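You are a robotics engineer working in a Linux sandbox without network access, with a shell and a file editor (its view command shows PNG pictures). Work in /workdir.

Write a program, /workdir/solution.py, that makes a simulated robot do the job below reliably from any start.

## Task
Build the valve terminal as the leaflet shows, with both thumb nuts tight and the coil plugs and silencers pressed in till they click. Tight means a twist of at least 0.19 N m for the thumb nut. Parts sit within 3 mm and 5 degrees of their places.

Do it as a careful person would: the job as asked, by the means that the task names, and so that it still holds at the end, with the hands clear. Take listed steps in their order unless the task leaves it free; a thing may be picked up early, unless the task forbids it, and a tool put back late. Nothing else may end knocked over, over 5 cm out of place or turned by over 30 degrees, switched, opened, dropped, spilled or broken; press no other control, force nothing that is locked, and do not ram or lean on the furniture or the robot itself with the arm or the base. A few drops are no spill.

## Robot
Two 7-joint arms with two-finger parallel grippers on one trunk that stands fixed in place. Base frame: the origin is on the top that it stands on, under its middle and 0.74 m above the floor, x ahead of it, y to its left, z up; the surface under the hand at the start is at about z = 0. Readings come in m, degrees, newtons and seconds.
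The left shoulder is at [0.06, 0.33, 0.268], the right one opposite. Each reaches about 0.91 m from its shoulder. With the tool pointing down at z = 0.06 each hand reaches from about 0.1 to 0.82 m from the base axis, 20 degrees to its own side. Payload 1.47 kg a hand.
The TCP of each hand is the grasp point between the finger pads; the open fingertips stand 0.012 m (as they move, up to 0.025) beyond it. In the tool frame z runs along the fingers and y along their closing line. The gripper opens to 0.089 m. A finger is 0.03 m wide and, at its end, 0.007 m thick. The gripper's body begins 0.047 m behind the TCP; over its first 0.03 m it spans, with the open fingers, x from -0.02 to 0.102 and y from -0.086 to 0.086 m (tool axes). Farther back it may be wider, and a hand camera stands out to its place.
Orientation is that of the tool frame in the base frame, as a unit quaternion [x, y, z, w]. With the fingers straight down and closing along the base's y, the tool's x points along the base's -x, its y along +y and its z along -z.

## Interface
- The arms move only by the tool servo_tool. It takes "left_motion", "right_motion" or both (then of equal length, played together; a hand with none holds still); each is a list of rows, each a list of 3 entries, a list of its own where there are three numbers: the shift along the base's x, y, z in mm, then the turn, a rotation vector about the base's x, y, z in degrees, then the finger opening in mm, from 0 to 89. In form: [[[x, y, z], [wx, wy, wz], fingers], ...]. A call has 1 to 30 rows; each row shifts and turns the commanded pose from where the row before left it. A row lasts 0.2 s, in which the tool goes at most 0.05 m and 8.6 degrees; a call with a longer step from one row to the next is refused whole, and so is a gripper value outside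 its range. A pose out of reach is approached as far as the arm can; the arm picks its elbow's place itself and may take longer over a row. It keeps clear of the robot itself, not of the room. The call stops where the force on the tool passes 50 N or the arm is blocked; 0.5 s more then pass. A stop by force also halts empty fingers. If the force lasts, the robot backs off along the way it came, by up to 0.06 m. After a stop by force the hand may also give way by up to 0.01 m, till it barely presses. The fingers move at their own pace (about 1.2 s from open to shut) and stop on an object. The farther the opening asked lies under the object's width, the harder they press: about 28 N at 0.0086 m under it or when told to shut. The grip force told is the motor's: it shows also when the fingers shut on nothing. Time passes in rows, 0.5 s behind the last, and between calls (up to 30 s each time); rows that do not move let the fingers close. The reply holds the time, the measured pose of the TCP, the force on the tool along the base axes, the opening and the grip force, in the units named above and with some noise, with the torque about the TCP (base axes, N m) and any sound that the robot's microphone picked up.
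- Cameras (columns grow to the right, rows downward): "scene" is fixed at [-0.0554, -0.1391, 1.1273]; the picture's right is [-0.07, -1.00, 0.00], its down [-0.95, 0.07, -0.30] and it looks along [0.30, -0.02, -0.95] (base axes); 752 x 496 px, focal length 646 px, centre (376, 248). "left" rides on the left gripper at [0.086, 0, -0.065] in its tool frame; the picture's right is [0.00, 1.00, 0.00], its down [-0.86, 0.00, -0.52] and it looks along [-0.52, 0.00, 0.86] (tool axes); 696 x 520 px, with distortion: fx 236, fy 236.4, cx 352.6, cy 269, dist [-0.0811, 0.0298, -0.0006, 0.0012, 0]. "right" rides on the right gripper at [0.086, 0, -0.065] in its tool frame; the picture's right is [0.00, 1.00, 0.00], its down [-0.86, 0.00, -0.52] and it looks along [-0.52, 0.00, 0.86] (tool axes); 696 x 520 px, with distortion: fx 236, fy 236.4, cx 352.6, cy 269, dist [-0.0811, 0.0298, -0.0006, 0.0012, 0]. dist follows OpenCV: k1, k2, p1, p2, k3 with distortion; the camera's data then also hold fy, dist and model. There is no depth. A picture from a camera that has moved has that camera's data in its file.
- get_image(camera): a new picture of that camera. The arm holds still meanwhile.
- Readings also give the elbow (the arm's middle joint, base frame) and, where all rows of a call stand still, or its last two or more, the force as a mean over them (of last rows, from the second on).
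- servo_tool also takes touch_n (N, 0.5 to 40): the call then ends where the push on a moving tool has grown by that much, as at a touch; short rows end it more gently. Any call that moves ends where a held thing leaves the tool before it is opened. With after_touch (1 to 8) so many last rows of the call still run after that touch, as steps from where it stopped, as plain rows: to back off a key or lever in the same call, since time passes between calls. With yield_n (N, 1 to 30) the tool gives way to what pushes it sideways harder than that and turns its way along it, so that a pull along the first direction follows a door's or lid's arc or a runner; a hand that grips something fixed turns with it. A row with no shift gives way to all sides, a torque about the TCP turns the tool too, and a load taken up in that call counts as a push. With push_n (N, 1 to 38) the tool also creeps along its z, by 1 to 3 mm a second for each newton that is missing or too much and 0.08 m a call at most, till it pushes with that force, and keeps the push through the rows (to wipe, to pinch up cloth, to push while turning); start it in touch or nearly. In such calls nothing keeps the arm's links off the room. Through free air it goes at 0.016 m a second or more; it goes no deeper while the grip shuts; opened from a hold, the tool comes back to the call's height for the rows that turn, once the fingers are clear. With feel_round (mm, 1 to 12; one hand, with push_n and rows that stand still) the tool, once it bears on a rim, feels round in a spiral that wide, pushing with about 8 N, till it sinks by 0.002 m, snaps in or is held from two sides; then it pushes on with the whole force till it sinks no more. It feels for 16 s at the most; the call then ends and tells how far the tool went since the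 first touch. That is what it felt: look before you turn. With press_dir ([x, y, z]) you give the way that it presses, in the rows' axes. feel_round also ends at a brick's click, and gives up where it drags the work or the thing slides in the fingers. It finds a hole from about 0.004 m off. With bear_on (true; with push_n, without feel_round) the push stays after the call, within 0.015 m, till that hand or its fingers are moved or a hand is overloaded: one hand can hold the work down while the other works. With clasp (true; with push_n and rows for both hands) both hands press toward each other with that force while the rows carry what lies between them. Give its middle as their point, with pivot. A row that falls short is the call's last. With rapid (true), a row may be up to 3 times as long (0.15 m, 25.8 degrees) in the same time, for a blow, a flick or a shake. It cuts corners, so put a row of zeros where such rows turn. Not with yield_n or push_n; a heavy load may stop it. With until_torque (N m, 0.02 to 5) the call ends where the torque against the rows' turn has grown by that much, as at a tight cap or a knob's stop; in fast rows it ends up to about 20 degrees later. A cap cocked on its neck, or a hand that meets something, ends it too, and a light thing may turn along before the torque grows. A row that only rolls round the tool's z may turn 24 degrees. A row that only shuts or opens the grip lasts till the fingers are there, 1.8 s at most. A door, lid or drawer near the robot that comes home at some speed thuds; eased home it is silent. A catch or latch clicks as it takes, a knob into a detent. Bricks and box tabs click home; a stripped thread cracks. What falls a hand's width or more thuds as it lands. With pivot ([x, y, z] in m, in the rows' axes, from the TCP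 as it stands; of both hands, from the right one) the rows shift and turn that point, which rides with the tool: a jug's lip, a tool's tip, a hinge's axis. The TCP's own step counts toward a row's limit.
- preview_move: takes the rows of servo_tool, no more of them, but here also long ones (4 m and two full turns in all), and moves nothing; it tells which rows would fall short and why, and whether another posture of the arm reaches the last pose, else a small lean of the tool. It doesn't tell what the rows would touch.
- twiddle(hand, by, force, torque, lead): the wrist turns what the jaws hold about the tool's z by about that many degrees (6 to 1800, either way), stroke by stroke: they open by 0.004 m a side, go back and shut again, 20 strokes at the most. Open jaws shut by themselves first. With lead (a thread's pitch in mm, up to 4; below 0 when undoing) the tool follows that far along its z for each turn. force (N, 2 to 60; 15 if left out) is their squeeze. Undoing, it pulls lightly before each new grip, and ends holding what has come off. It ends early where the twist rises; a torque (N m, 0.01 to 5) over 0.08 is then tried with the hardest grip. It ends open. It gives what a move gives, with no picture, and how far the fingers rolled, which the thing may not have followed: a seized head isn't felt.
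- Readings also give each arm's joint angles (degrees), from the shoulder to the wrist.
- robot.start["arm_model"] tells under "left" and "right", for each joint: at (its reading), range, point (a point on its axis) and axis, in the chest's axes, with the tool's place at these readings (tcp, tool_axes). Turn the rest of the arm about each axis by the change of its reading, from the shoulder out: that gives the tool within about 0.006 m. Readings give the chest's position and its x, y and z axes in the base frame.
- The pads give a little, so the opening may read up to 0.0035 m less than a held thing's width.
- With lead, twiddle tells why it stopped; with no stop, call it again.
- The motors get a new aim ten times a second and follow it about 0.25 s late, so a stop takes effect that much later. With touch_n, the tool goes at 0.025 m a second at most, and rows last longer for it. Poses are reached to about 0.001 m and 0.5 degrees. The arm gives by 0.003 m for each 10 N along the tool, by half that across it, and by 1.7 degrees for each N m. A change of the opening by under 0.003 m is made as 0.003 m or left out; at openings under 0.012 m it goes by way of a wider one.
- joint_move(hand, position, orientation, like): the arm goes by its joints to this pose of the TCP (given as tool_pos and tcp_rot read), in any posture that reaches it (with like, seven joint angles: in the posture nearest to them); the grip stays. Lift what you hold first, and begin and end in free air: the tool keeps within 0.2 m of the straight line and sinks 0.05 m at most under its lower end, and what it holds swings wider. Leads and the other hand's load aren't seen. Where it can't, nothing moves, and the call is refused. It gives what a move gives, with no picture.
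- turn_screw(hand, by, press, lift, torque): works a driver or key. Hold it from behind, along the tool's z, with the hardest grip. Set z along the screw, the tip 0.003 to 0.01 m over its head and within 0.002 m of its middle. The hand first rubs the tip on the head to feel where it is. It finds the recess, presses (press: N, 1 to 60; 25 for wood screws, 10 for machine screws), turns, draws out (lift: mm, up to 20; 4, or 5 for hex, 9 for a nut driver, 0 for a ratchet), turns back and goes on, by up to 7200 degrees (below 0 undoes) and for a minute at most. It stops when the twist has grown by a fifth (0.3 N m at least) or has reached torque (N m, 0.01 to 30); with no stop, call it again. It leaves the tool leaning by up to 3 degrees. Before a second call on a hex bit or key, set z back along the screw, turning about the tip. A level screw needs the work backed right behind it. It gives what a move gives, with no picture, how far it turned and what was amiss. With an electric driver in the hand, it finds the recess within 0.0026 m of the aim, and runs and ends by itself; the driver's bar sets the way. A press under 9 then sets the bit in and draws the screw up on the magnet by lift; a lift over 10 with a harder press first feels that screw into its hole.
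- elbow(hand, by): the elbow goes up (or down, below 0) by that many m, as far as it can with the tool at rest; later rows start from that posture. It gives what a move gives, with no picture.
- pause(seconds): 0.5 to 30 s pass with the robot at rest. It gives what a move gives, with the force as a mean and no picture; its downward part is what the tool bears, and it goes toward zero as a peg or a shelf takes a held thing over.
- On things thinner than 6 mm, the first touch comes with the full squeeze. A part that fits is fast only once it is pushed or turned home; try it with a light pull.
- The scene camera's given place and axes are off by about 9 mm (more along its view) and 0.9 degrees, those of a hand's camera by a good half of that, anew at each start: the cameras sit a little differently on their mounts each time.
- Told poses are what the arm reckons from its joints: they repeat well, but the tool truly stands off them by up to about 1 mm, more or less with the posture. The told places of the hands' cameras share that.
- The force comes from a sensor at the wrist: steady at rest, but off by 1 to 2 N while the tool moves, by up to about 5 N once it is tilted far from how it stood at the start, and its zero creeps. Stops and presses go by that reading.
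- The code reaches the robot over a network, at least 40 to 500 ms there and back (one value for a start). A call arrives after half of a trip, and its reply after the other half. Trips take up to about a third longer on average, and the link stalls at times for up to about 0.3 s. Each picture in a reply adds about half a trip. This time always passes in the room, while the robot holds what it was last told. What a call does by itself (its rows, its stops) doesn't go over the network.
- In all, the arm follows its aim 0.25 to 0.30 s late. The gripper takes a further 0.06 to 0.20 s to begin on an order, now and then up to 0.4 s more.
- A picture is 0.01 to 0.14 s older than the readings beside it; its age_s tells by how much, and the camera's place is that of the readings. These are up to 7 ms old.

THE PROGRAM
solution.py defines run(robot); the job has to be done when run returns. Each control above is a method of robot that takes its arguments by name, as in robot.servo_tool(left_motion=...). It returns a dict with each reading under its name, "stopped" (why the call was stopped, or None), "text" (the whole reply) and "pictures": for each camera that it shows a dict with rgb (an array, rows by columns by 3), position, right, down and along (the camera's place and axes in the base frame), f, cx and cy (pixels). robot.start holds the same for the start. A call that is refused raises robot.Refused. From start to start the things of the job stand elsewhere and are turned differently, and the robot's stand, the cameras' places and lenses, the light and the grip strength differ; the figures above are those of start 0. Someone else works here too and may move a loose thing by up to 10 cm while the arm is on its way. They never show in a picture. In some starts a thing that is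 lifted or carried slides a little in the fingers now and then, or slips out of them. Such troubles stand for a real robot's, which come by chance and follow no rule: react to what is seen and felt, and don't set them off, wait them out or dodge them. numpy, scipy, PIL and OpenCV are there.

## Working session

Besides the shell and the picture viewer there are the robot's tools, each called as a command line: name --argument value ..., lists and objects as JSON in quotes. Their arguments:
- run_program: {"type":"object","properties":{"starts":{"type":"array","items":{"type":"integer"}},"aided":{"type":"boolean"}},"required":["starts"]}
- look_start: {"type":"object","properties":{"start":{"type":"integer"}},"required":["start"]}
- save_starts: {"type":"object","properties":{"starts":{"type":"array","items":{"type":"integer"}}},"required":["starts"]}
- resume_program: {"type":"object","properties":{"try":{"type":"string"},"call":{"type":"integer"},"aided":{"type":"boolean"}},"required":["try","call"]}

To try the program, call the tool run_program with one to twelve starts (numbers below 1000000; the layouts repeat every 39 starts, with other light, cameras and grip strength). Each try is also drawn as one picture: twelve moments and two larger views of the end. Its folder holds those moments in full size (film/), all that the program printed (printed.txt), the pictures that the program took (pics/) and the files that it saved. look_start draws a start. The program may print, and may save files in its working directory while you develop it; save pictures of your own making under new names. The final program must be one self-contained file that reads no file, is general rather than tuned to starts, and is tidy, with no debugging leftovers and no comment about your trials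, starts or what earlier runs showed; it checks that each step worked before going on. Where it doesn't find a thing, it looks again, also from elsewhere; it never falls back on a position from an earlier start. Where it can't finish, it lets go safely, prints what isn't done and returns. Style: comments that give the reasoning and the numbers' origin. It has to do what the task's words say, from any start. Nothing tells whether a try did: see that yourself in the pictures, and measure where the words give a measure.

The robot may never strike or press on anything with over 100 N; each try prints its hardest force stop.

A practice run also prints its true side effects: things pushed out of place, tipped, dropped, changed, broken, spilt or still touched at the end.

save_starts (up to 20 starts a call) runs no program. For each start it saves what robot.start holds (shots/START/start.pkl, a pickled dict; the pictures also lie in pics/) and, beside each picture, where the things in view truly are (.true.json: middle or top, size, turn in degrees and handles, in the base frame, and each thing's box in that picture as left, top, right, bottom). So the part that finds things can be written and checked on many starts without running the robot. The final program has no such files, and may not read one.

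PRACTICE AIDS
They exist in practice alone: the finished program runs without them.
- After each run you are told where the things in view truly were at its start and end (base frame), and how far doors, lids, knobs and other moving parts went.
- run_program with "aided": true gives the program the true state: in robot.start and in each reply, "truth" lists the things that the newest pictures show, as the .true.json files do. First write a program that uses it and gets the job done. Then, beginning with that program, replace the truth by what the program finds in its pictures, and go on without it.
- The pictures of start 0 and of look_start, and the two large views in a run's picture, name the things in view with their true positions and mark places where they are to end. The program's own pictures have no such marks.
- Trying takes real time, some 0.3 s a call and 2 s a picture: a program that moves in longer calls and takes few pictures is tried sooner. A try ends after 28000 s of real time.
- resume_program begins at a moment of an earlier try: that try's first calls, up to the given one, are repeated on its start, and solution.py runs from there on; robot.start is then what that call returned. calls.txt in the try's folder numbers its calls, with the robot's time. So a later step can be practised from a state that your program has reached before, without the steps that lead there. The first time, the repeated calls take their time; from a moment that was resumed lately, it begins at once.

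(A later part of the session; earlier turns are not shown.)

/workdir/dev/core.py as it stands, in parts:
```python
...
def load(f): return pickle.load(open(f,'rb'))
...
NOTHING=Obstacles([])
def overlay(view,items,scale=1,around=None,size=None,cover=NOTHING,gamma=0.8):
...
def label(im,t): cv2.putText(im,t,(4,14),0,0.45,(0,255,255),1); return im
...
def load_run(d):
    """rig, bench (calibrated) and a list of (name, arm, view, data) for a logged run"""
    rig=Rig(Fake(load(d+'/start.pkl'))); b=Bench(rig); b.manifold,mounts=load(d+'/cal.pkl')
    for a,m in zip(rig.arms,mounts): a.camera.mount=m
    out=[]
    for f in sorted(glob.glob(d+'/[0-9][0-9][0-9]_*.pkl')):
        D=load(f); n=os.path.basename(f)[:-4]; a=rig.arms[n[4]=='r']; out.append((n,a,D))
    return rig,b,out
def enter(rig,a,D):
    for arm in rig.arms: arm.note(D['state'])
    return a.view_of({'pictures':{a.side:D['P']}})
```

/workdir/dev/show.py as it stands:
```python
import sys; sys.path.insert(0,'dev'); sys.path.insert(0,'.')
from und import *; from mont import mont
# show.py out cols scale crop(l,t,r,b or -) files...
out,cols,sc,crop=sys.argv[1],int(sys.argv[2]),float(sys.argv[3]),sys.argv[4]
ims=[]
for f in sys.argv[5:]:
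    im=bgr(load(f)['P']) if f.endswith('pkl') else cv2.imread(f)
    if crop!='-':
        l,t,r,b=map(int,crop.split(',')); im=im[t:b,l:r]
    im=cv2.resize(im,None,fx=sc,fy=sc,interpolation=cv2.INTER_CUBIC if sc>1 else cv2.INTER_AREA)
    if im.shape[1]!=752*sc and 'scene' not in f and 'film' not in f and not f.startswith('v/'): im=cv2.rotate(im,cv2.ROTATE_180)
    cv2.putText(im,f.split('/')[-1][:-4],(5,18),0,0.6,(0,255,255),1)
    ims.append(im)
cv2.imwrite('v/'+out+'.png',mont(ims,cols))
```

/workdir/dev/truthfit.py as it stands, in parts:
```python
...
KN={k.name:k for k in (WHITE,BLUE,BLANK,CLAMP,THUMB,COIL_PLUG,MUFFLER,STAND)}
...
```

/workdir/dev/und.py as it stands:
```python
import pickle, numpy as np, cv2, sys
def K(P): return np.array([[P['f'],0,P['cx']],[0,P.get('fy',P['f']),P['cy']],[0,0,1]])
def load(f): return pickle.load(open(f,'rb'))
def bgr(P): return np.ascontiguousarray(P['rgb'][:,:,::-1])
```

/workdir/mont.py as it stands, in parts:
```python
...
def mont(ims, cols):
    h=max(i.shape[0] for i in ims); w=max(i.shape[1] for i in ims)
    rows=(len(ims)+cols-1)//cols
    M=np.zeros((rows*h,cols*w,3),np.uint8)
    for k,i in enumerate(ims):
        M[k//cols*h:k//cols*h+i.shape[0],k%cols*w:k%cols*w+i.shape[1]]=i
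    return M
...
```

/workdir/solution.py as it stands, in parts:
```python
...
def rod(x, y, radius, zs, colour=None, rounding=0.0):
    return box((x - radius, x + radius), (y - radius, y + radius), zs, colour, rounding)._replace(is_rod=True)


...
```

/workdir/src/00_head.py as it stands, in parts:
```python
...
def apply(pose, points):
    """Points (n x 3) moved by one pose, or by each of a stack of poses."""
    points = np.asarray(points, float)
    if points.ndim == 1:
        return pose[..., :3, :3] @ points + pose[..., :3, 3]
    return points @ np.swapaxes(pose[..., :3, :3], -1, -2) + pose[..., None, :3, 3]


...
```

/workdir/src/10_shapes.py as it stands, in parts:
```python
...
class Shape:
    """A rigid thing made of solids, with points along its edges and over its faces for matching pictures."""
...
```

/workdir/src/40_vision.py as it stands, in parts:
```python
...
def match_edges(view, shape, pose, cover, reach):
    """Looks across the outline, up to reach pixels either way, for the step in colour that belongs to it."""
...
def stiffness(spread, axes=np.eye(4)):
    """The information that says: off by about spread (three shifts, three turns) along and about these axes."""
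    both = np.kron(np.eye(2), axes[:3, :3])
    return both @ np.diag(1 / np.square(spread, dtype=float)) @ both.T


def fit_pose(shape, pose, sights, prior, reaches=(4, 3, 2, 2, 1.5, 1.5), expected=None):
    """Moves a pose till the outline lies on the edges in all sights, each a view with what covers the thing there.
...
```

View /workdir/v/a.png

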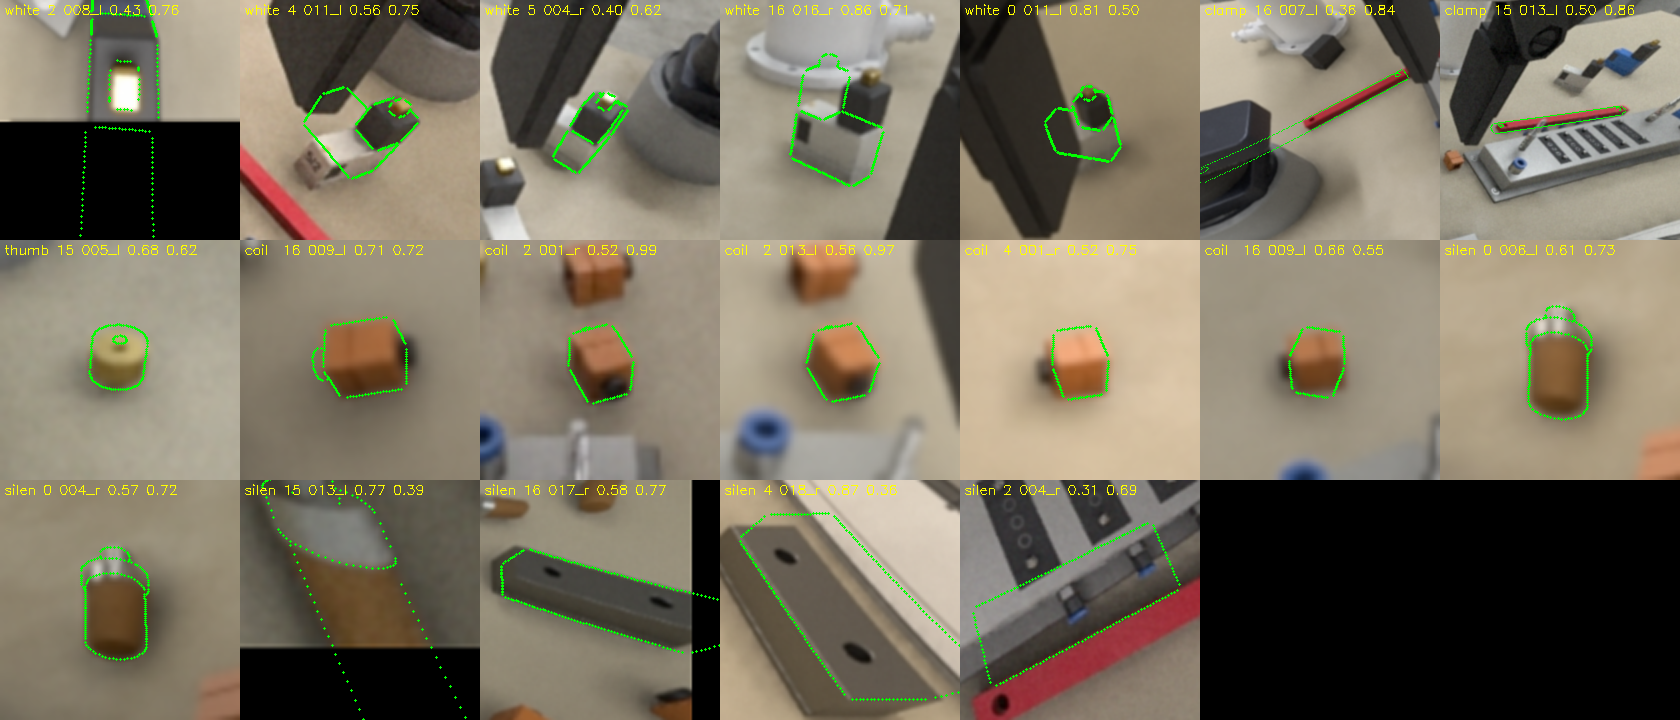

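```bash
cd /workdir; cat > dev/t21.py <<'EOF'
from truthfit import *
R=load('dev/rows0.pkl')+load('dev/rows1.pkl')
ims=[]; runs={}
for k in ('thumb nut','silencer'):
    L=sorted([x for x in R if x['kind']==k and x['share']>0.9 and x['e']<8],key=lambda x:-x['scale'])[:12]
    for x in L:
        if x['d'] not in runs: runs[x['d']]=load_run(x['d'])
        rig,b,pics=runs[x['d']]; n,a,D=[p for p in pics if p[0]==x['n']][0]; v=enter(rig,a,D); K=KN[k]
        z=4 if k[0]=='t' else 3
        im=overlay(v,[(K.shape,x['pose'])],z,apply(x['pose'],K.shape.middle),(276//z,276//z))
        ims.append(label(im,'%s %s %.2f %.2f'%(x['d'][14:],x['n'],x['fit'],x['sup'])))
cv2.imwrite('v/a.png',mont(ims,6))
EOF
python dev/t21.py; ls runs/018*/ runs/019*/ | grep pkl | tr '\n' ' '
```

```text
p6_0_after.pkl p6_0_held.pkl p6_0_hover.pkl p6_0_low.pkl p6_0_near.pkl p6_0_on.pkl p6_0_over.pkl p6_0_shut.pkl p6_0_tw0.pkl p6_0_tw1.pkl p6_0_tw2.pkl p6_0_tw3.pkl p7_0_after.pkl p7_0_held.pkl p7_0_hover.pkl p7_0_low.pkl p7_0_near.pkl p7_0_on.pkl p7_0_over.pkl p7_0_shut.pkl p7_0_tw0.pkl p7_0_tw1.pkl p7_0_tw2.pkl p7_0_tw3.pkl p12_0_held.pkl p12_0_hover.pkl p12_0_lost.pkl p12_0_low.pkl p12_0_shut.pkl p12_1_held.pkl p12_1_hover.pkl p12_1_lost.pkl p12_1_low.pkl p12_1_shut.pkl p8_0_after.pkl p8_0_felt.pkl p8_0_held.pkl p8_0_hover.pkl p8_0_low.pkl p8_0_near.pkl p8_0_on.pkl p8_0_over.pkl p8_0_push12.pkl p8_0_push18.pkl p8_0_push24.pkl p8_0_push32.pkl p8_0_shut.pkl p9_0_after.pkl p9_0_felt.pkl p9_0_held.pkl p9_0_hover.pkl p9_0_low.pkl p9_0_near.pkl p9_0_on.pkl p9_0_over.pkl p9_0_push12.pkl p9_0_push18.pkl p9_0_push24.pkl p9_0_push32.pkl p9_0_shut.pkl 
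```

View /workdir/v/a.png

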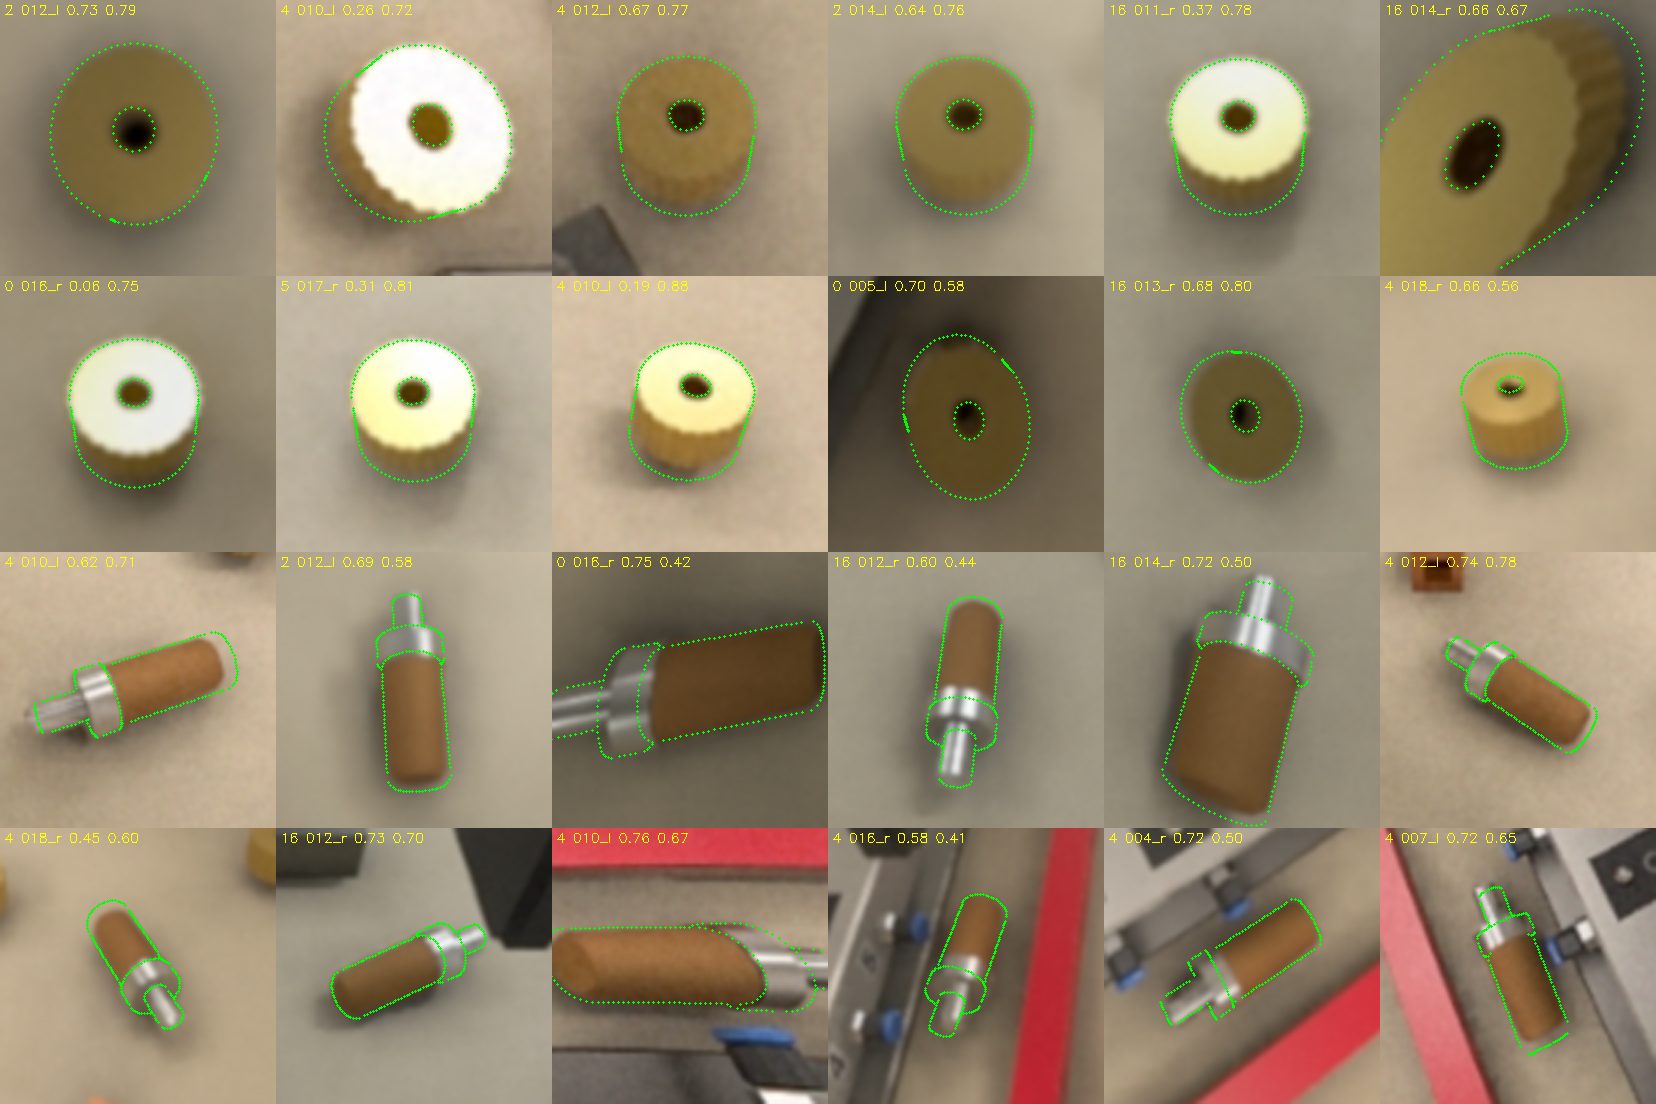

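```bash
cd /workdir; python dev/show.py a 4 2 250,90,460,290 runs/019*/p12_0_{hover,low,shut,held}.pkl runs/019*/p12_1_{hover,low}.pkl runs/018*/p6_0_{low,held,near,after}.pkl runs/019*/p8_0_{held,near}.pkl; grep -h '"silencer"' -A0 shots/1/pics/000_scene.true.json | head -2; python - <<'EOF'
import json
for u in json.load(open('/workdir/shots/2/pics/000_scene.true.json'))['things']:
    if u['name'] in ('silencer','thumb nut','coil plug'): print(u)
EOF
```

```text
{"time_s": 0.0, "things": [{"name": "solenoid valve", "centre": [0.395, 0.2, 0.03], "size": [0.022, 0.054, 0.059], "yaw": -103.0, "tilt": 0, "foot_top_z": [0.0, 0.059], "box": [279, 154, 307, 197]}, {"name": "solenoid valve", "centre": [0.178, 0.279, 0.03], "size": [0.022, 0.054, 0.059], "yaw": 70.0, "tilt": 0, "foot_top_z": [0.0, 0.059], "box": [188, 270, 226, 308]}, {"name": "solenoid valve", "centre": [0.256, 0.416, 0.03], "size": [0.022, 0.054, 0.059], "yaw": 37.0, "tilt": 0, "foot_top_z": [0.0, 0.059], "box": [119, 210, 164, 239]}, {"name": "solenoid valve", "centre": [0.273, 0.329, 0.03], "size": [0.022, 0.054, 0.059], "yaw": -62.0, "tilt": 0, "foot_top_z": [0.0, 0.059], "box": [182, 203, 209, 247]}, {"name": "blanking block", "centre": [0.308, 0.513, 0.015], "size": [0.022, 0.054, 0.03], "yaw": 49.0, "tilt": 0, "foot_top_z": [0.0, 0.03], "box": [79, 167, 119, 200]}, {"name": "clamp bar", "centre": [0.207, -0.031, 0.005], "size": [0.266, 0.014, 0.01], "yaw": 81.0, "tilt": 0, "foot_top_z": [0.0, 0.01], "box": [323, 282, 480, 355]}, {"name": "thumb nut", "centre": [0.238, -0.292, 0.009], "size": [0.025, 0.025, 0.017], "yaw": 82.0, "tilt": 0, "foot_top_z": [0.0, 0.017], "box": [558, 330, 575, 346]}, {"name": "thumb nut", "centre": [0.111, 0.13, 0.009], "size": [0.025, 0.025, 0.017], "yaw": 84.0, "tilt": 0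, "foot_top_z": [0.0, 0.017], "box": [279, 343, 295, 360]}, {"name": "silencer", "centre": [0.377, 0.078, 0.008], "size": [0.017, 0.017, 0.05], "yaw": 55.0, "tilt": 93, "foot_top_z": [-0.003, 0.019], "box": [350, 192, 372, 218]}, {"name": "silencer", "centre": [0.374, -0.308, 0.008], "size": [0.017, 0.017, 0.05], "yaw": -142.0, "tilt": 93, "foot_top_z": [-0.002, 0.018], "box": [579, 246, 599, 276]}, {"name": "coil plug", "centre": [0.444, -0.185, 0.009], "size": [0.018, 0.018, 0.027], "yaw": -97.0, "tilt": 90, "foot_top_z": [0.0, 0.018], "box": [512, 195, 531, 212]}, {"name": "coil plug", "centre": [0.497, -0.207, 0.009], "size": [0.018, 0.018, 0.027], "yaw": 65.0, "tilt": 90, "foot_top_z": [0.0, 0.018], "box": [532, 171, 551, 190]}, {"name": "coil plug", "centre": [0.289, -0.236, 0.009], "size": [0.018, 0.018, 0.027], "yaw": 48.0, "tilt": 90, "foot_top_z": [0.0, 0.018], "box": [528, 291, 548, 310]}, {"name": "coil plug", "centre": [0.131, -0.168, 0.009], "size": [0.018, 0.018, 0.027], "yaw": -73.0, "tilt": 90, "foot_top_z": [0.0, 0.018], "box": [466, 379, 485, 392]}, {"name": "leaflet", "centre": [0.561, 0.102, 0.133], "size": [0.42, 0.193, 0.265], "yaw": -84.0, "tilt": 0, "foot_top_z": [0.0, 0.265], "box": [238, 0, 527, 174]}, {"name": "silencer holder", "centre": [0.395, -0.22, 0.009], "size": [0.09, 0.032, 0.018], "yaw": -90.0, "tilt": 0, "foot_top_z": [0.0, 0.018], "box": [508, 220, 567, 253]}]}
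{'name': 'thumb nut', 'centre': [0.334, -0.217, 0.009], 'size': [0.025, 0.025, 0.017], 'yaw': -83.0, 'tilt': 0, 'foot_top_z': [0.0, 0.017], 'box': [502, 180, 516, 194]}
{'name': 'thumb nut', 'centre': [0.169, -0.023, 0.009], 'size': [0.025, 0.025, 0.017], 'yaw': 47.0, 'tilt': 0, 'foot_top_z': [0.0, 0.017], 'box': [390, 253, 404, 267]}
{'name': 'silencer', 'centre': [0.136, -0.08, 0.008], 'size': [0.017, 0.017, 0.05], 'yaw': 139.0, 'tilt': 93, 'foot_top_z': [-0.003, 0.019], 'box': [412, 272, 438, 290]}
{'name': 'silencer', 'centre': [0.178, -0.22, 0.008], 'size': [0.017, 0.017, 0.05], 'yaw': 54.0, 'tilt': 93, 'foot_top_z': [-0.002, 0.018], 'box': [491, 257, 515, 279]}
{'name': 'coil plug', 'centre': [0.171, 0.15, 0.009], 'size': [0.018, 0.018, 0.027], 'yaw': -20.0, 'tilt': 90, 'foot_top_z': [0.0, 0.018], 'box': [296, 240, 311, 257]}
{'name': 'coil plug', 'centre': [0.273, -0.213, 0.009], 'size': [0.018, 0.018, 0.027], 'yaw': -163.0, 'tilt': 90, 'foot_top_z': [0.0, 0.018], 'box': [497, 209, 511, 226]}
{'name': 'coil plug', 'centre': [0.274, -0.154, 0.009], 'size': [0.018, 0.018, 0.027], 'yaw': 110.0, 'tilt': 90, 'foot_top_z': [0.0, 0.018], 'box': [465, 207, 482, 220]}
{'name': 'coil plug', 'centre': [0.381, -0.09, 0.009], 'size': [0.018, 0.018, 0.027], 'yaw': -110.0, 'tilt': 90, 'foot_top_z': [0.0, 0.018], 'box': [436, 148, 452, 164]}
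```

View /workdir/v/a.png

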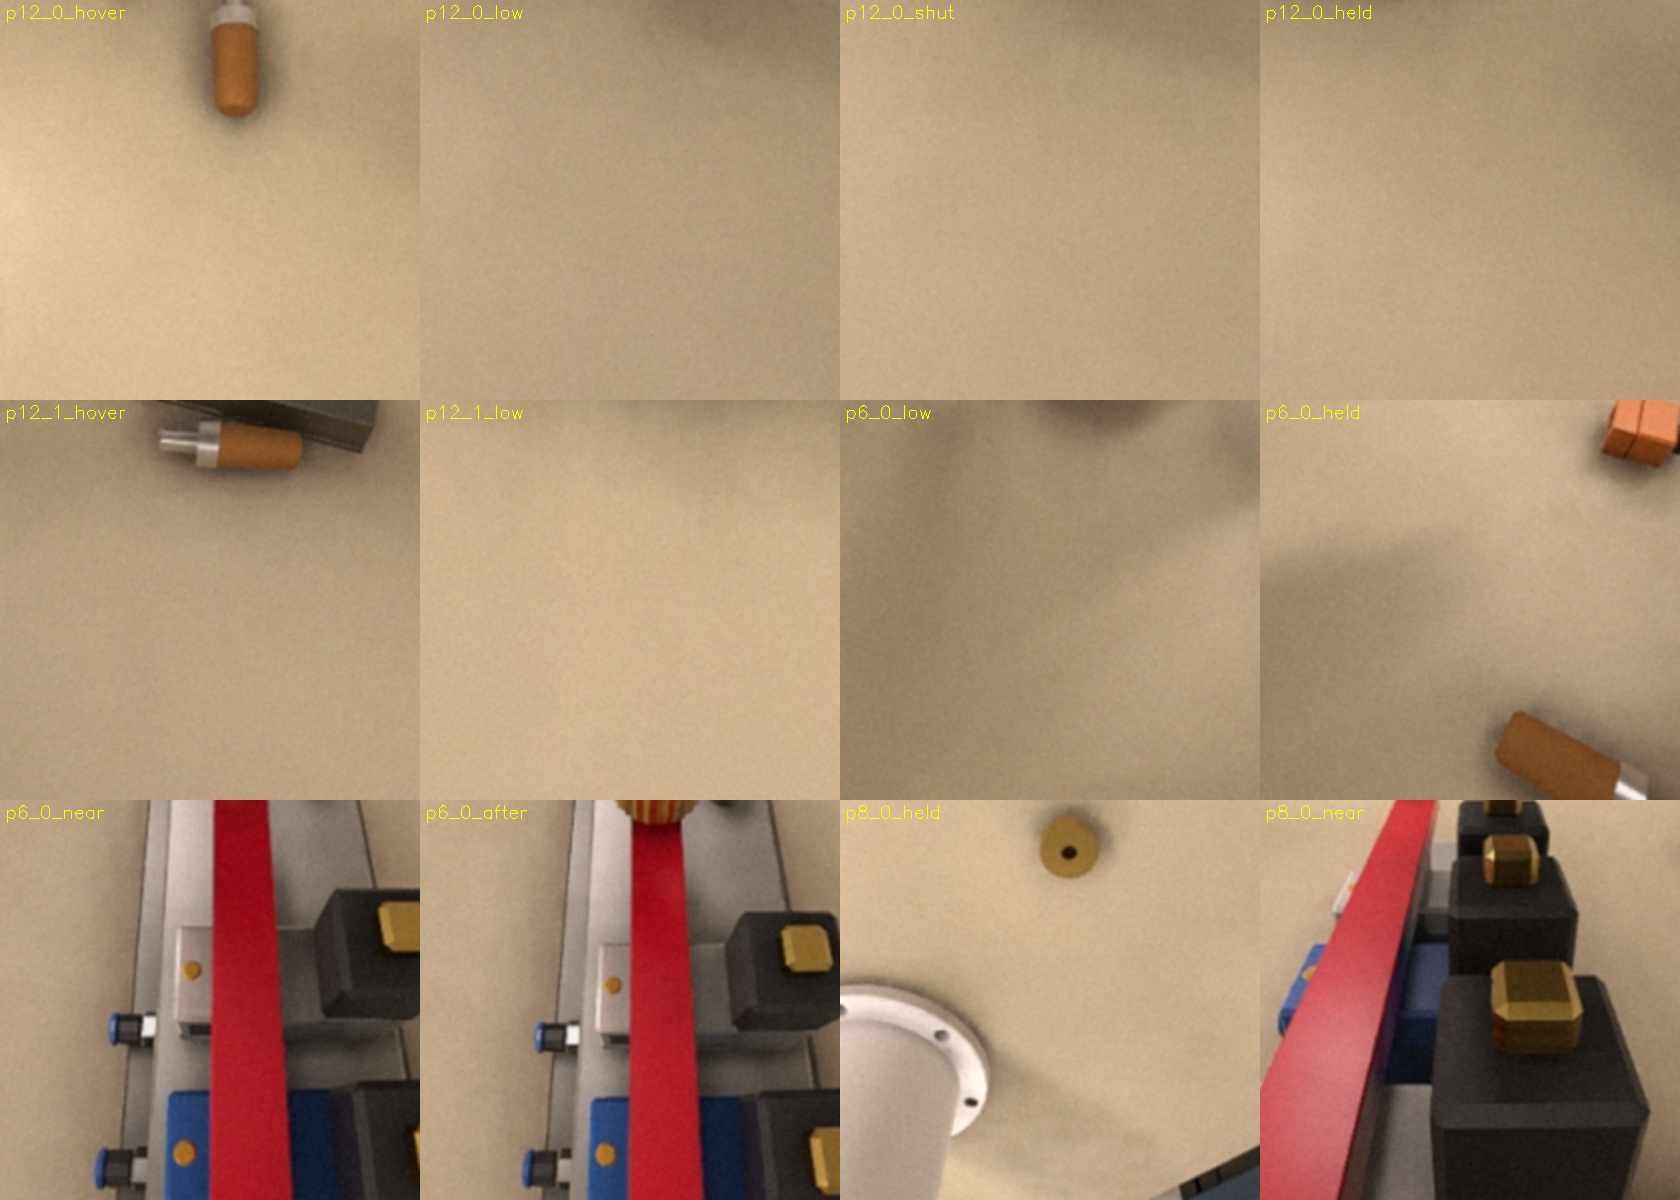

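```bash
cd /workdir; python dev/show.py a 4 2 250,250,460,440 runs/019*/p12_0_{hover,low}.pkl runs/019*/p12_1_{hover,low}.pkl runs/018*/p6_0_{low,held,near,after}.pkl runs/019*/p8_0_{low,held,near,push18}.pkl
```

```text
(no output)
```

View /workdir/v/a.png

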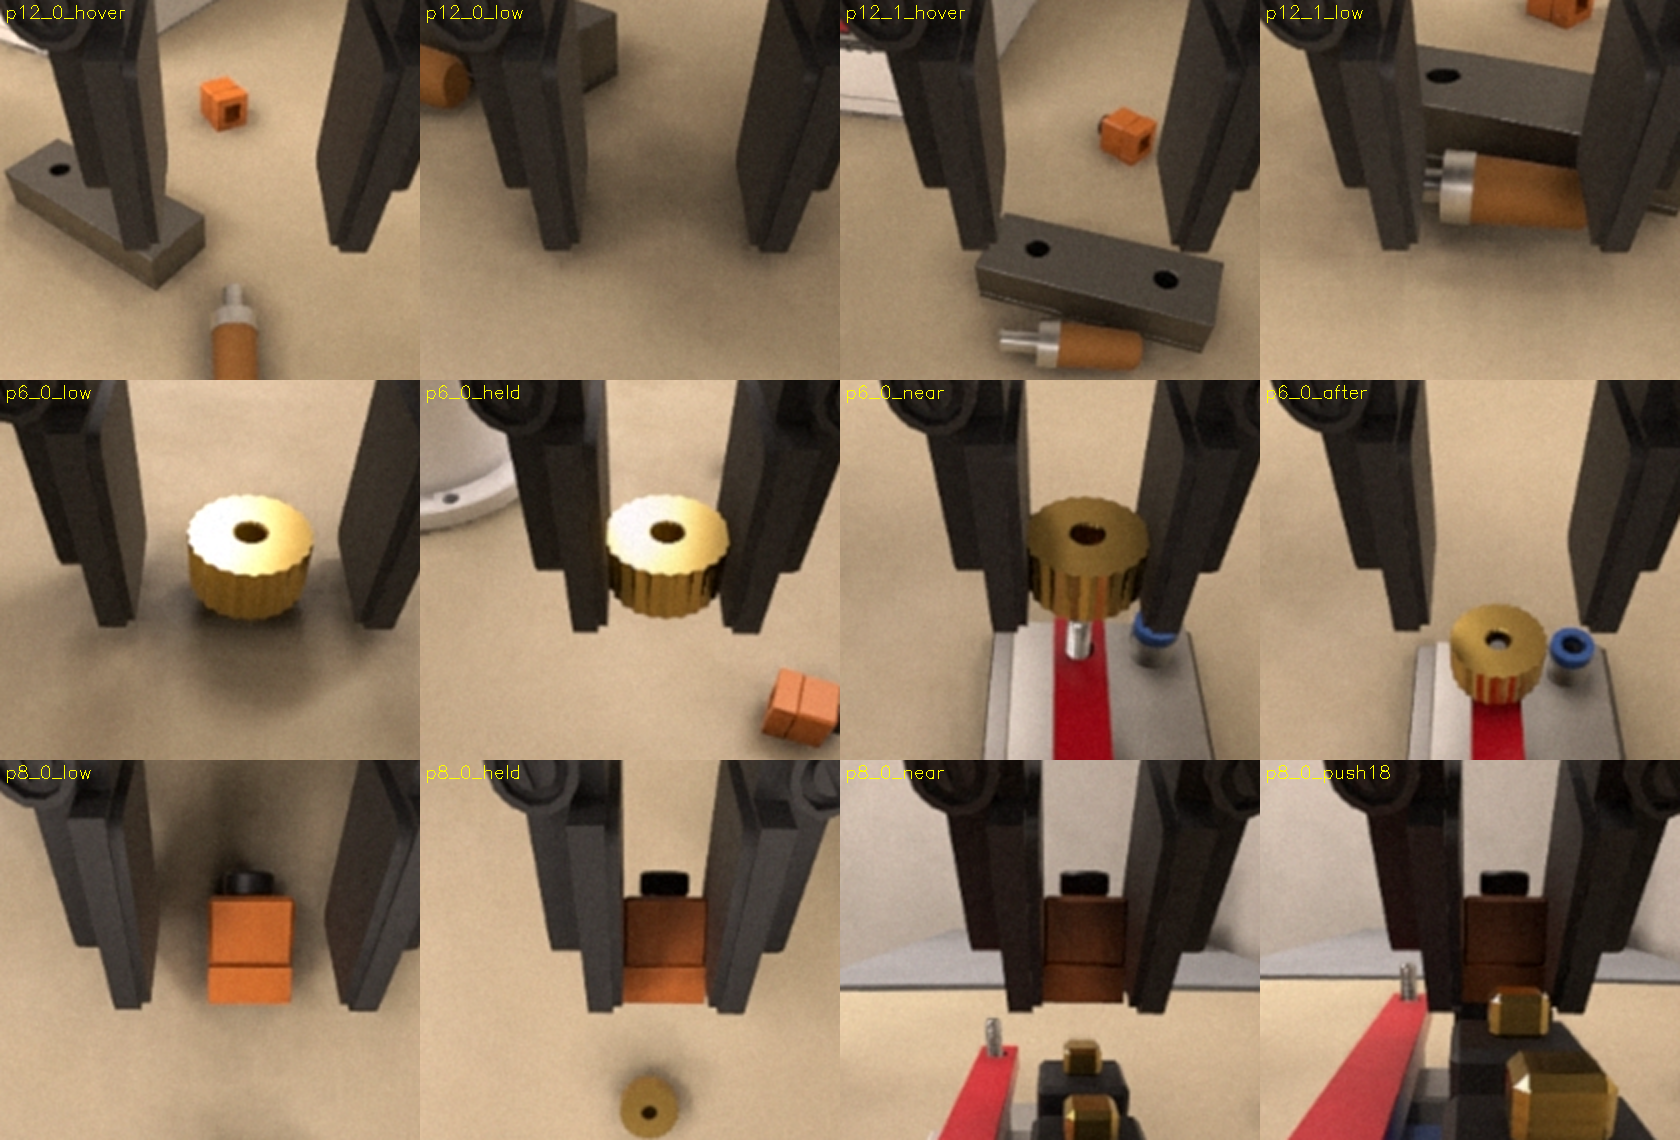

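```bash
cd /workdir; cat > dev/t22.py <<'EOF'
from truthfit import *
R=load('dev/rows0.pkl')+load('dev/rows1.pkl'); runs={}
def samples(k,n):
    out=[]
    for x in sorted([x for x in R if x['kind']==k and x['share']>0.9 and x['e']<8],key=lambda x:-x['scale'])[:n]:
        if x['d'] not in runs: runs[x['d']]=load_run(x['d'])
        rig,b,pics=runs[x['d']]; n,a,D=[p for p in pics if p[0]==x['n']][0]; out.append((enter(rig,a,D),x['pose']))
    return out
def score(shape,S):
    tot=[]
    for v,p in S:
        p=fit_pose(shape,p,[(v,NOTHING)],stiffness((3,3,.3,.01,.01,8)),(3,2,1.5,1.5)); m=match_edges(v,shape,p,NOTHING,2)
        tot.append((m.weights*np.exp(-0.5*(m.misses/0.6)**2)).mean())
    return np.mean(tot)
def opt(make,x,S,steps):
    x=np.array(x,float); best=score(make(*x),S); print(best)
    for st in steps:
        for i in range(len(x)):
            for sg in (1,-1):
                while True:
                    y=x.copy(); y[i]+=sg*st; s=score(make(*y),S)
                    if s>best+1e-4: x,best=y,s
                    else: break
        print(x,best,flush=True)
if sys.argv[1]=='n':
    opt(lambda R,z0,h: Shape('n',[rod(0,0,R,(z0,17),'brass',.5),rod(0,0,8,(0,z0)),rod(0,0,h,(17,17.1),'black')]),[12.3,4,3],samples('thumb nut',20),(.5,.25,.12))
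else:
    opt(lambda a,b,c,r0,r1,r2,r3: Shape('s',[rod(0,0,r0,(0,a),'light',.8),rod(0,0,r1,(a,b),'light',.3),rod(0,0,r2,(b,35),'brown',.3),rod(0,0,r3,(35,c),'brown',1.5)]),[13.5,20.5,50,3.8,8.5,7.7,7.2],samples('silencer',20),(.6,.3,.15))
EOF
export OMP_NUM_THREADS=1 OPENBLAS_NUM_THREADS=1; python dev/t22.py n > /tmp/n.txt & python dev/t22.py s; wait; cat /tmp/n.txt
```

```text
0.4981777995345394
[13.5 20.5 49.4  2.6  8.5  7.7  7.2] 0.5642283722445722
[13.5 20.5 49.4  2.6  8.2  7.7  7.2] 0.5645037414870078
[13.5  20.35 49.25  2.75  8.35  7.7   7.2 ] 0.5716269220157824
0.706652642854303
[12.3  5.5  3. ] 0.7459884876184868
[12.3  5.5  3. ] 0.7459884876184868
[12.3   5.26  3.  ] 0.7465738170209779
```

```bash
cd /workdir; cat dev/mech3.py; grep -E "twidd|TRUTH|touch|feel|push|OFF" runs/018*/log.txt | cut -c1-420 | head -40; echo; grep -E "TRUTH|touch|feel|push|OFF" runs/019*/log.txt | cut -c1-400 | head -12
```

```text
def fitted(b, upto):
    for k, g in places(M)[:upto]:
        t = [t for t in b.things if t.kind is k and not t.fitted][0]; t.pose = g; t.fitted = True
def run(robot):
    rig, b = setup(robot); fitted(b, 6)
    for n, which in ((8, 2), (9, 0), (12, 1)):
        k, g = places(M)[n]
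        t, m, T, name = bring(b, k, g, f'p{n}', which); a = m.arm; c = apply(g, k.shape.middle)
        a.servo(raised(T, 18), rest=1); r = pic(rig, a.side, name + '_near'); log(truth_near(r, c + 18 * Z), (a.tool - T)[:3, 3])
        a.servo(raised(T, -4), pace=2, touch_n=3); a.servo(rest=2)
        log('OFF final', (a.tool - T)[:3, 3], a.force, a.torque); r = pic(rig, a.side, name + '_on'); log(truth_near(r, c))
        a.servo(rest=3, push_n=8, feel_round=3, press_dir=[0, 0, -1]); log('felt', (a.tool - T)[:3, 3]); r = pic(rig, a.side, name + '_felt'); log(truth_near(r, c))
        for f in (12, 18, 24, 32):
            a.servo(rest=8, push_n=f, press_dir=[0, 0, -1]); log('pushed', f, (a.tool - T)[:3, 3], a.force, a.torque); r = pic(rig, a.side, name + f'_push{f}'); log(truth_near(r, c))
        release(b, t, m, name); t.fitted = True
  #7 283s servo l {'touch_n': 8} [ 238.3 -291.7   27.2] F [ 0.  -0.2  0. ] T [0.03 0.   0.  ] w 44.4 q [ 44  59  45  77 -44  62  73]    
  #21 298s servo l {'touch_n': 4} [287.9 191.3 110.1] F [0.  0.2 0.6] T [0.03 0.04 0.  ] w 24.0 q [ 32 -31   0 166   0  44 -58] stopped in row 6 (left hand): the force on the tool changed by as much as was asked; the commanded pose now lies on the row's line, as far along as the tool got ["stopped in row 6 (left hand): the force on the tool changed by as much as was asked; the commanded pose now lies on the row's lin
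OFF final [ 0.22 -1.07 11.8 ] [0.1 0.1 0.1] [0.03 0.05 0.  ]
  #24 350s twidd l {'by': 720, 'force': 15, 'torque': 0.25, 'lead': 1.0} [287.4 193.  107.3] F [ 0.  -0.4 -0.1] T [ 0.06 -0.01 -0.01] w 36.3 q [ 40 -31 -10 167  -8  44 -53]  ['fingers rolled: 720.0', 'strokes: 6'] {'fingers rolled': 720.0, 'strokes': 6} 
twiddle [-0.38  0.73  9.  ] t: 350.1 | left_tool_pos: [0.2874, 0.193, 0.1073] | left_tcp_rot: [-0.705, 0.709, -0.002, 0.004] | left_ft_force: [0.0, -0.4, -0.1] | left_mean force: [0.03, -0.34, -0.03] | left_wrist_torque: [0.06, -0.01, -0.01] | left_grip_width: 0.0363 | left_finger_force: 0.1 | left_joint angles: [39.6, -31.1, -9.5, 166.8, -7.6, 43.9, -53.3] | left_elbow: [-0.0168, 0.405, 0.5461] | right_tool_pos: [0.
  #26 402s twidd l {'by': 720, 'force': 15, 'torque': 0.25, 'lead': 1.0} [287.6 191.6 105.6] F [ 0.1 -0.4  0. ] T [0.06 0.01 0.  ] w 37.5 q [ 39 -31  -8 167  -7  44 -53]  ['fingers rolled: 720.0', 'strokes: 6'] {'fingers rolled': 720.0, 'strokes': 6} 
twiddle [-0.18 -0.67  7.3 ] t: 402.2 | left_tool_pos: [0.2876, 0.1916, 0.1056] | left_tcp_rot: [-0.702, 0.712, -0.001, 0.009] | left_ft_force: [0.1, -0.4, 0.0] | left_mean force: [0.08, -0.35, 0.02] | left_wrist_torque: [0.06, 0.01, 0.0] | left_grip_width: 0.0375 | left_finger_force: 0.0 | left_joint angles: [39.0, -30.6, -8.1, 166.8, -7.4, 43.5, -53.4] | left_elbow: [-0.0161, 0.4009, 0.5471] | right_tool_pos: [0.131
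  #28 454s twidd l {'by': 720, 'force': 15, 'torque': 0.25, 'lead': 1.0} [287.6 192.2 103. ] F [ 0.1 -0.3 -0.1] T [0.05 0.02 0.  ] w 37.5 q [ 40 -30  -8 167  -9  43 -53]  ['fingers rolled: 720.0', 'strokes: 6'] {'fingers rolled': 720.0, 'strokes': 6} 
twiddle [-0.18 -0.07  4.7 ] t: 453.8 | left_tool_pos: [0.2876, 0.1922, 0.103] | left_tcp_rot: [-0.699, 0.715, 0.001, 0.015] | left_ft_force: [0.1, -0.3, -0.1] | left_mean force: [0.1, -0.32, -0.03] | left_wrist_torque: [0.05, 0.02, 0.0] | left_grip_width: 0.0375 | left_finger_force: 0.2 | left_joint angles: [39.5, -30.2, -8.4, 167.1, -8.7, 42.9, -52.7] | left_elbow: [-0.0141, 0.4008, 0.5469] | right_tool_pos: [0.131,
  #30 492s twidd l {'by': 720, 'force': 15, 'torque': 0.25, 'lead': 1.0} [287.4 192.4 101.9] F [-0.2 -0.4  0. ] T [ 0.07 -0.03  0.01] w 37.5 q [ 40 -30  -9 167 -10  43 -64] the twist at the wrist rose to the torque asked for ['fingers rolled: 424.0', 'strokes: 5', 'stopped: the twist at the wrist rose to the torque asked for'] {'fingers rolled': 424.0, 'strokes': 5} 
twiddle [-0.38  0.13  3.6 ] t: 491.8 | left_tool_pos: [0.2874, 0.1924, 0.1019] | left_tcp_rot: [-0.62, 0.785, 0.003, 0.016] | left_ft_force: [-0.2, -0.4, 0.0] | left_mean force: [-0.04, -0.47, 0.0] | left_wrist_torque: [0.07, -0.03, 0.01] | left_grip_width: 0.0375 | left_finger_force: 0.0 | left_joint angles: [40.4, -30.1, -9.3, 167.2, -9.7, 42.7, -64.0] | left_elbow: [-0.0122, 0.403, 0.5478] | right_tool_pos: [0.131
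TRUTH [287.78 192.27  78.7 ] [('thumb nut', [0.288, 0.192, 0.078], -56.0, 0, [0.069, 0.086])]
  #48 519s servo r {'touch_n': 8} [111.  129.3  27.5] F [0.2 0.6 0.1] T [-0.11  0.03  0.  ] w 44.4 q [ 81  19   3 130  -2  31 106]    
  #61 532s servo r {'touch_n': 4} [288.7 -51.3 109.7] F [ 0.1 -0.1  0.2] T [-0.08  0.04 -0.01] w 24.0 q [ 50 -10   0 149   0  41 -40] stopped in row 6 (right hand): the force on the tool changed by as much as was asked; the commanded pose now lies on the row's line, as far along as the tool got ["stopped in row 6 (right hand): the force on the tool changed by as much as was asked; the commanded pose now lies on the r
OFF final [ 0.28  0.03 11.4 ] [ 0.  -0.3 -0.1] [-0.08  0.04 -0.01]
  #64 575s twidd r {'by': 720, 'force': 15, 'torque': 0.25, 'lead': 1.0} [288.2 -51.8 107.3] F [0.1 0.9 0.1] T [-0.15  0.   -0.01] w 36.3 q [ 20 -11  30 149   8  41 134]  ['fingers rolled: 720.0', 'strokes: 5'] {'fingers rolled': 720.0, 'strokes': 5} 
twiddle [-0.22 -0.47  9.  ] t: 575.1 | left_tool_pos: [0.1307, 0.7255, 0.3038] | left_tcp_rot: [0.767, 0.641, 0.0, 0.0] | left_ft_force: [0.1, -0.2, -0.3] | left_mean force: [0.07, -0.26, -0.22] | left_wrist_torque: [0.04, 0.01, 0.01] | left_grip_width: 0.0303 | left_finger_force: 0.1 | left_joint angles: [-77.1, -15.0, -2.4, 120.0, -0.7, 75.0, 0.5] | left_elbow: [0.052, 0.3058, 0.5652] | right_tool_pos: [0.2882, -0.
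  #66 636s twidd r {'by': 720, 'force': 15, 'torque': 0.25, 'lead': 1.0} [288.5 -51.5 106.9] F [-0.1  0.1 -0.2] T [-0.04 -0.03  0.  ] w 37.5 q [  9 -12  42 149  12  41  54] it turns too hard, or the strokes slip, at about 0.20 N m ['fingers rolled: 602.0', 'strokes: 6', 'stopped: it turns too hard, or the strokes slip, at about 0.20 N m'] {'fingers rolled': 602.0, 'strokes': 6} 
twiddle [ 0.08 -0.17  8.6 ] t: 636.1 | left_tool_pos: [0.1307, 0.7255, 0.3038] | left_tcp_rot: [0.767, 0.641, 0.0, 0.0] | left_ft_force: [-0.1, -0.4, 0.1] | left_mean force: [-0.07, -0.34, -0.1] | left_wrist_torque: [0.07, -0.01, 0.01] | left_grip_width: 0.0303 | left_finger_force: 0.0 | left_joint angles: [-77.1, -15.0, -2.4, 120.0, -0.7, 75.0, 0.6] | left_elbow: [0.052, 0.3058, 0.5652] | right_tool_pos: [0.2885, -0
  #68 664s twidd r {'by': 720, 'force': 15, 'torque': 0.25, 'lead': 1.0} [288.6 -51.4 106.2] F [ 0.2  0.4 -0.1] T [-0.07  0.03 -0.01] w 37.5 q [ 12 -11  39 149  10  41  46] the twist at the wrist rose to the torque asked for ['fingers rolled: 132.0', 'strokes: 4', 'stopped: the twist at the wrist rose to the torque asked for'] {'fingers rolled': 132.0, 'strokes': 4} 
twiddle [ 0.18 -0.07  7.9 ] t: 663.9 | left_tool_pos: [0.1307, 0.7255, 0.3038] | left_tcp_rot: [0.767, 0.641, 0.0, 0.0] | left_ft_force: [-0.1, -0.4, 0.0] | left_mean force: [-0.08, -0.36, -0.06] | left_wrist_torque: [0.07, -0.01, 0.01] | left_grip_width: 0.0303 | left_finger_force: 0.0 | left_joint angles: [-77.1, -15.0, -2.4, 120.0, -0.7, 75.0, 0.6] | left_elbow: [0.052, 0.3058, 0.5652] | right_tool_pos: [0.2886, -
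  #70 676s twidd r {'by': 720, 'force': 15, 'torque': 0.25, 'lead': 1.0} [289.1 -51.5 106. ] F [0.2 0.2 0. ] T [-0.05  0.03 -0.01] w 37.5 q [ 12 -12  39 149  11  41  51] the twist at the wrist rose to the torque asked for ['fingers rolled: 1.0', 'strokes: 2', 'stopped: the twist at the wrist rose to the torque asked for'] {'fingers rolled': 1.0, 'strokes': 2} 
twiddle [ 0.68 -0.17  7.7 ] t: 676.5 | left_tool_pos: [0.1307, 0.7255, 0.3038] | left_tcp_rot: [0.767, 0.641, 0.0, 0.0] | left_ft_force: [0.0, -0.4, -0.1] | left_mean force: [-0.08, -0.34, -0.04] | left_wrist_torque: [0.08, 0.0, 0.01] | left_grip_width: 0.0303 | left_finger_force: 0.0 | left_joint angles: [-77.1, -15.0, -2.4, 120.0, -0.7, 75.0, 0.6] | left_elbow: [0.052, 0.3058, 0.5652] | right_tool_pos: [0.2891, -0.
TRUTH [288.42 -51.33  78.7 ] [('thumb nut', [0.288, -0.052, 0.081], 67.0, 0, [0.072, 0.089])]

  #7 282s servo l {'touch_n': 8} [ 299.4 -224.3   28.1] F [ 0.  -0.7  0.5] T [ 0.08 -0.04 -0.06] w 38.4 q [  48   43    4  101   72   55 -136]    
  #21 296s servo l {'touch_n': 3} [316.  123.4 117.5] F [0.4 0.3 1. ] T [0.06 0.03 0.02] w 18.0 q [ 56   5  -4 132 -21  74 -26] stopped in row 8 (left hand): the force on the tool changed by as much as was asked; the commanded pose now lies on the row's line, as far along as the tool got ["stopped in row 8 (left hand): the force on the tool changed by as much as was asked; the commanded pose now l
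OFF final [0.14 0.3  6.06] [0.2 0.5 1. ] [0.06 0.01 0.  ]
  #24 315s servo l {'push_n': 8, 'feel_round': 3, 'press_dir': [0, 0, -1]} [315.2 123.6 113.6] F [ 1.7 -0.9  7. ] T [ 0.15 -0.03  0.  ] w 18.0 q [ 55   5  -2 133 -22  72 -26]  ['the left tool went since the first touch: [-0.0013, 0.0005, -0.0024]'] {'the left tool went since the first touch': [-0.0013, 0.0005, -0.0024]} 
  #26 317s servo l {'push_n': 12, 'press_dir': [0, 0, -1]} [315.2 123.4 113.5] F [ 1.8 -0.5  9.7] T [ 0.24 -0.03 -0.02] w 18.0 q [ 55   5  -2 133 -22  73 -25]    
pushed 12 [-0.66  0.4   2.06] [ 1.8 -0.5  9.7] [ 0.24 -0.03 -0.02]
  #28 319s servo l {'push_n': 18, 'press_dir': [0, 0, -1]} [315.2 123.  109.7] F [ 0.1  1.2 18.4] T [0.39 0.09 0.02] w 18.0 q [ 55   6  -2 132 -22  72 -25]  ['heard: snap'] {'heard': 'snap'} 
pushed 18 [-0.66 -0.   -1.74] [ 0.1  1.2 18.4] [0.39 0.09 0.02]
  #30 322s servo l {'push_n': 24, 'press_dir': [0, 0, -1]} [315.4 122.5 109.4] F [-1.4  1.9 26.1] T [0.53 0.1  0.03] w 18.0 q [ 55   6  -2 132 -22  72 -25]    
pushed 24 [-0.46 -0.5  -2.04] [-1.4  1.9 26.1] [0.53 0.1  0.03]
  #32 324s servo l {'push_n': 32, 'press_dir': [0, 0, -1]} [315.7 120.8 105.4] F [-2.1  1.3 29.4] T [ 0.46  0.05 -0.05] w 18.0 q [ 55   7  -2 132 -22  72 -24]    
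pushed 32 [-0.16 -2.2  -6.04] [-2.1  1.3 29.4] [ 0.46  0.05 -0.05]
```

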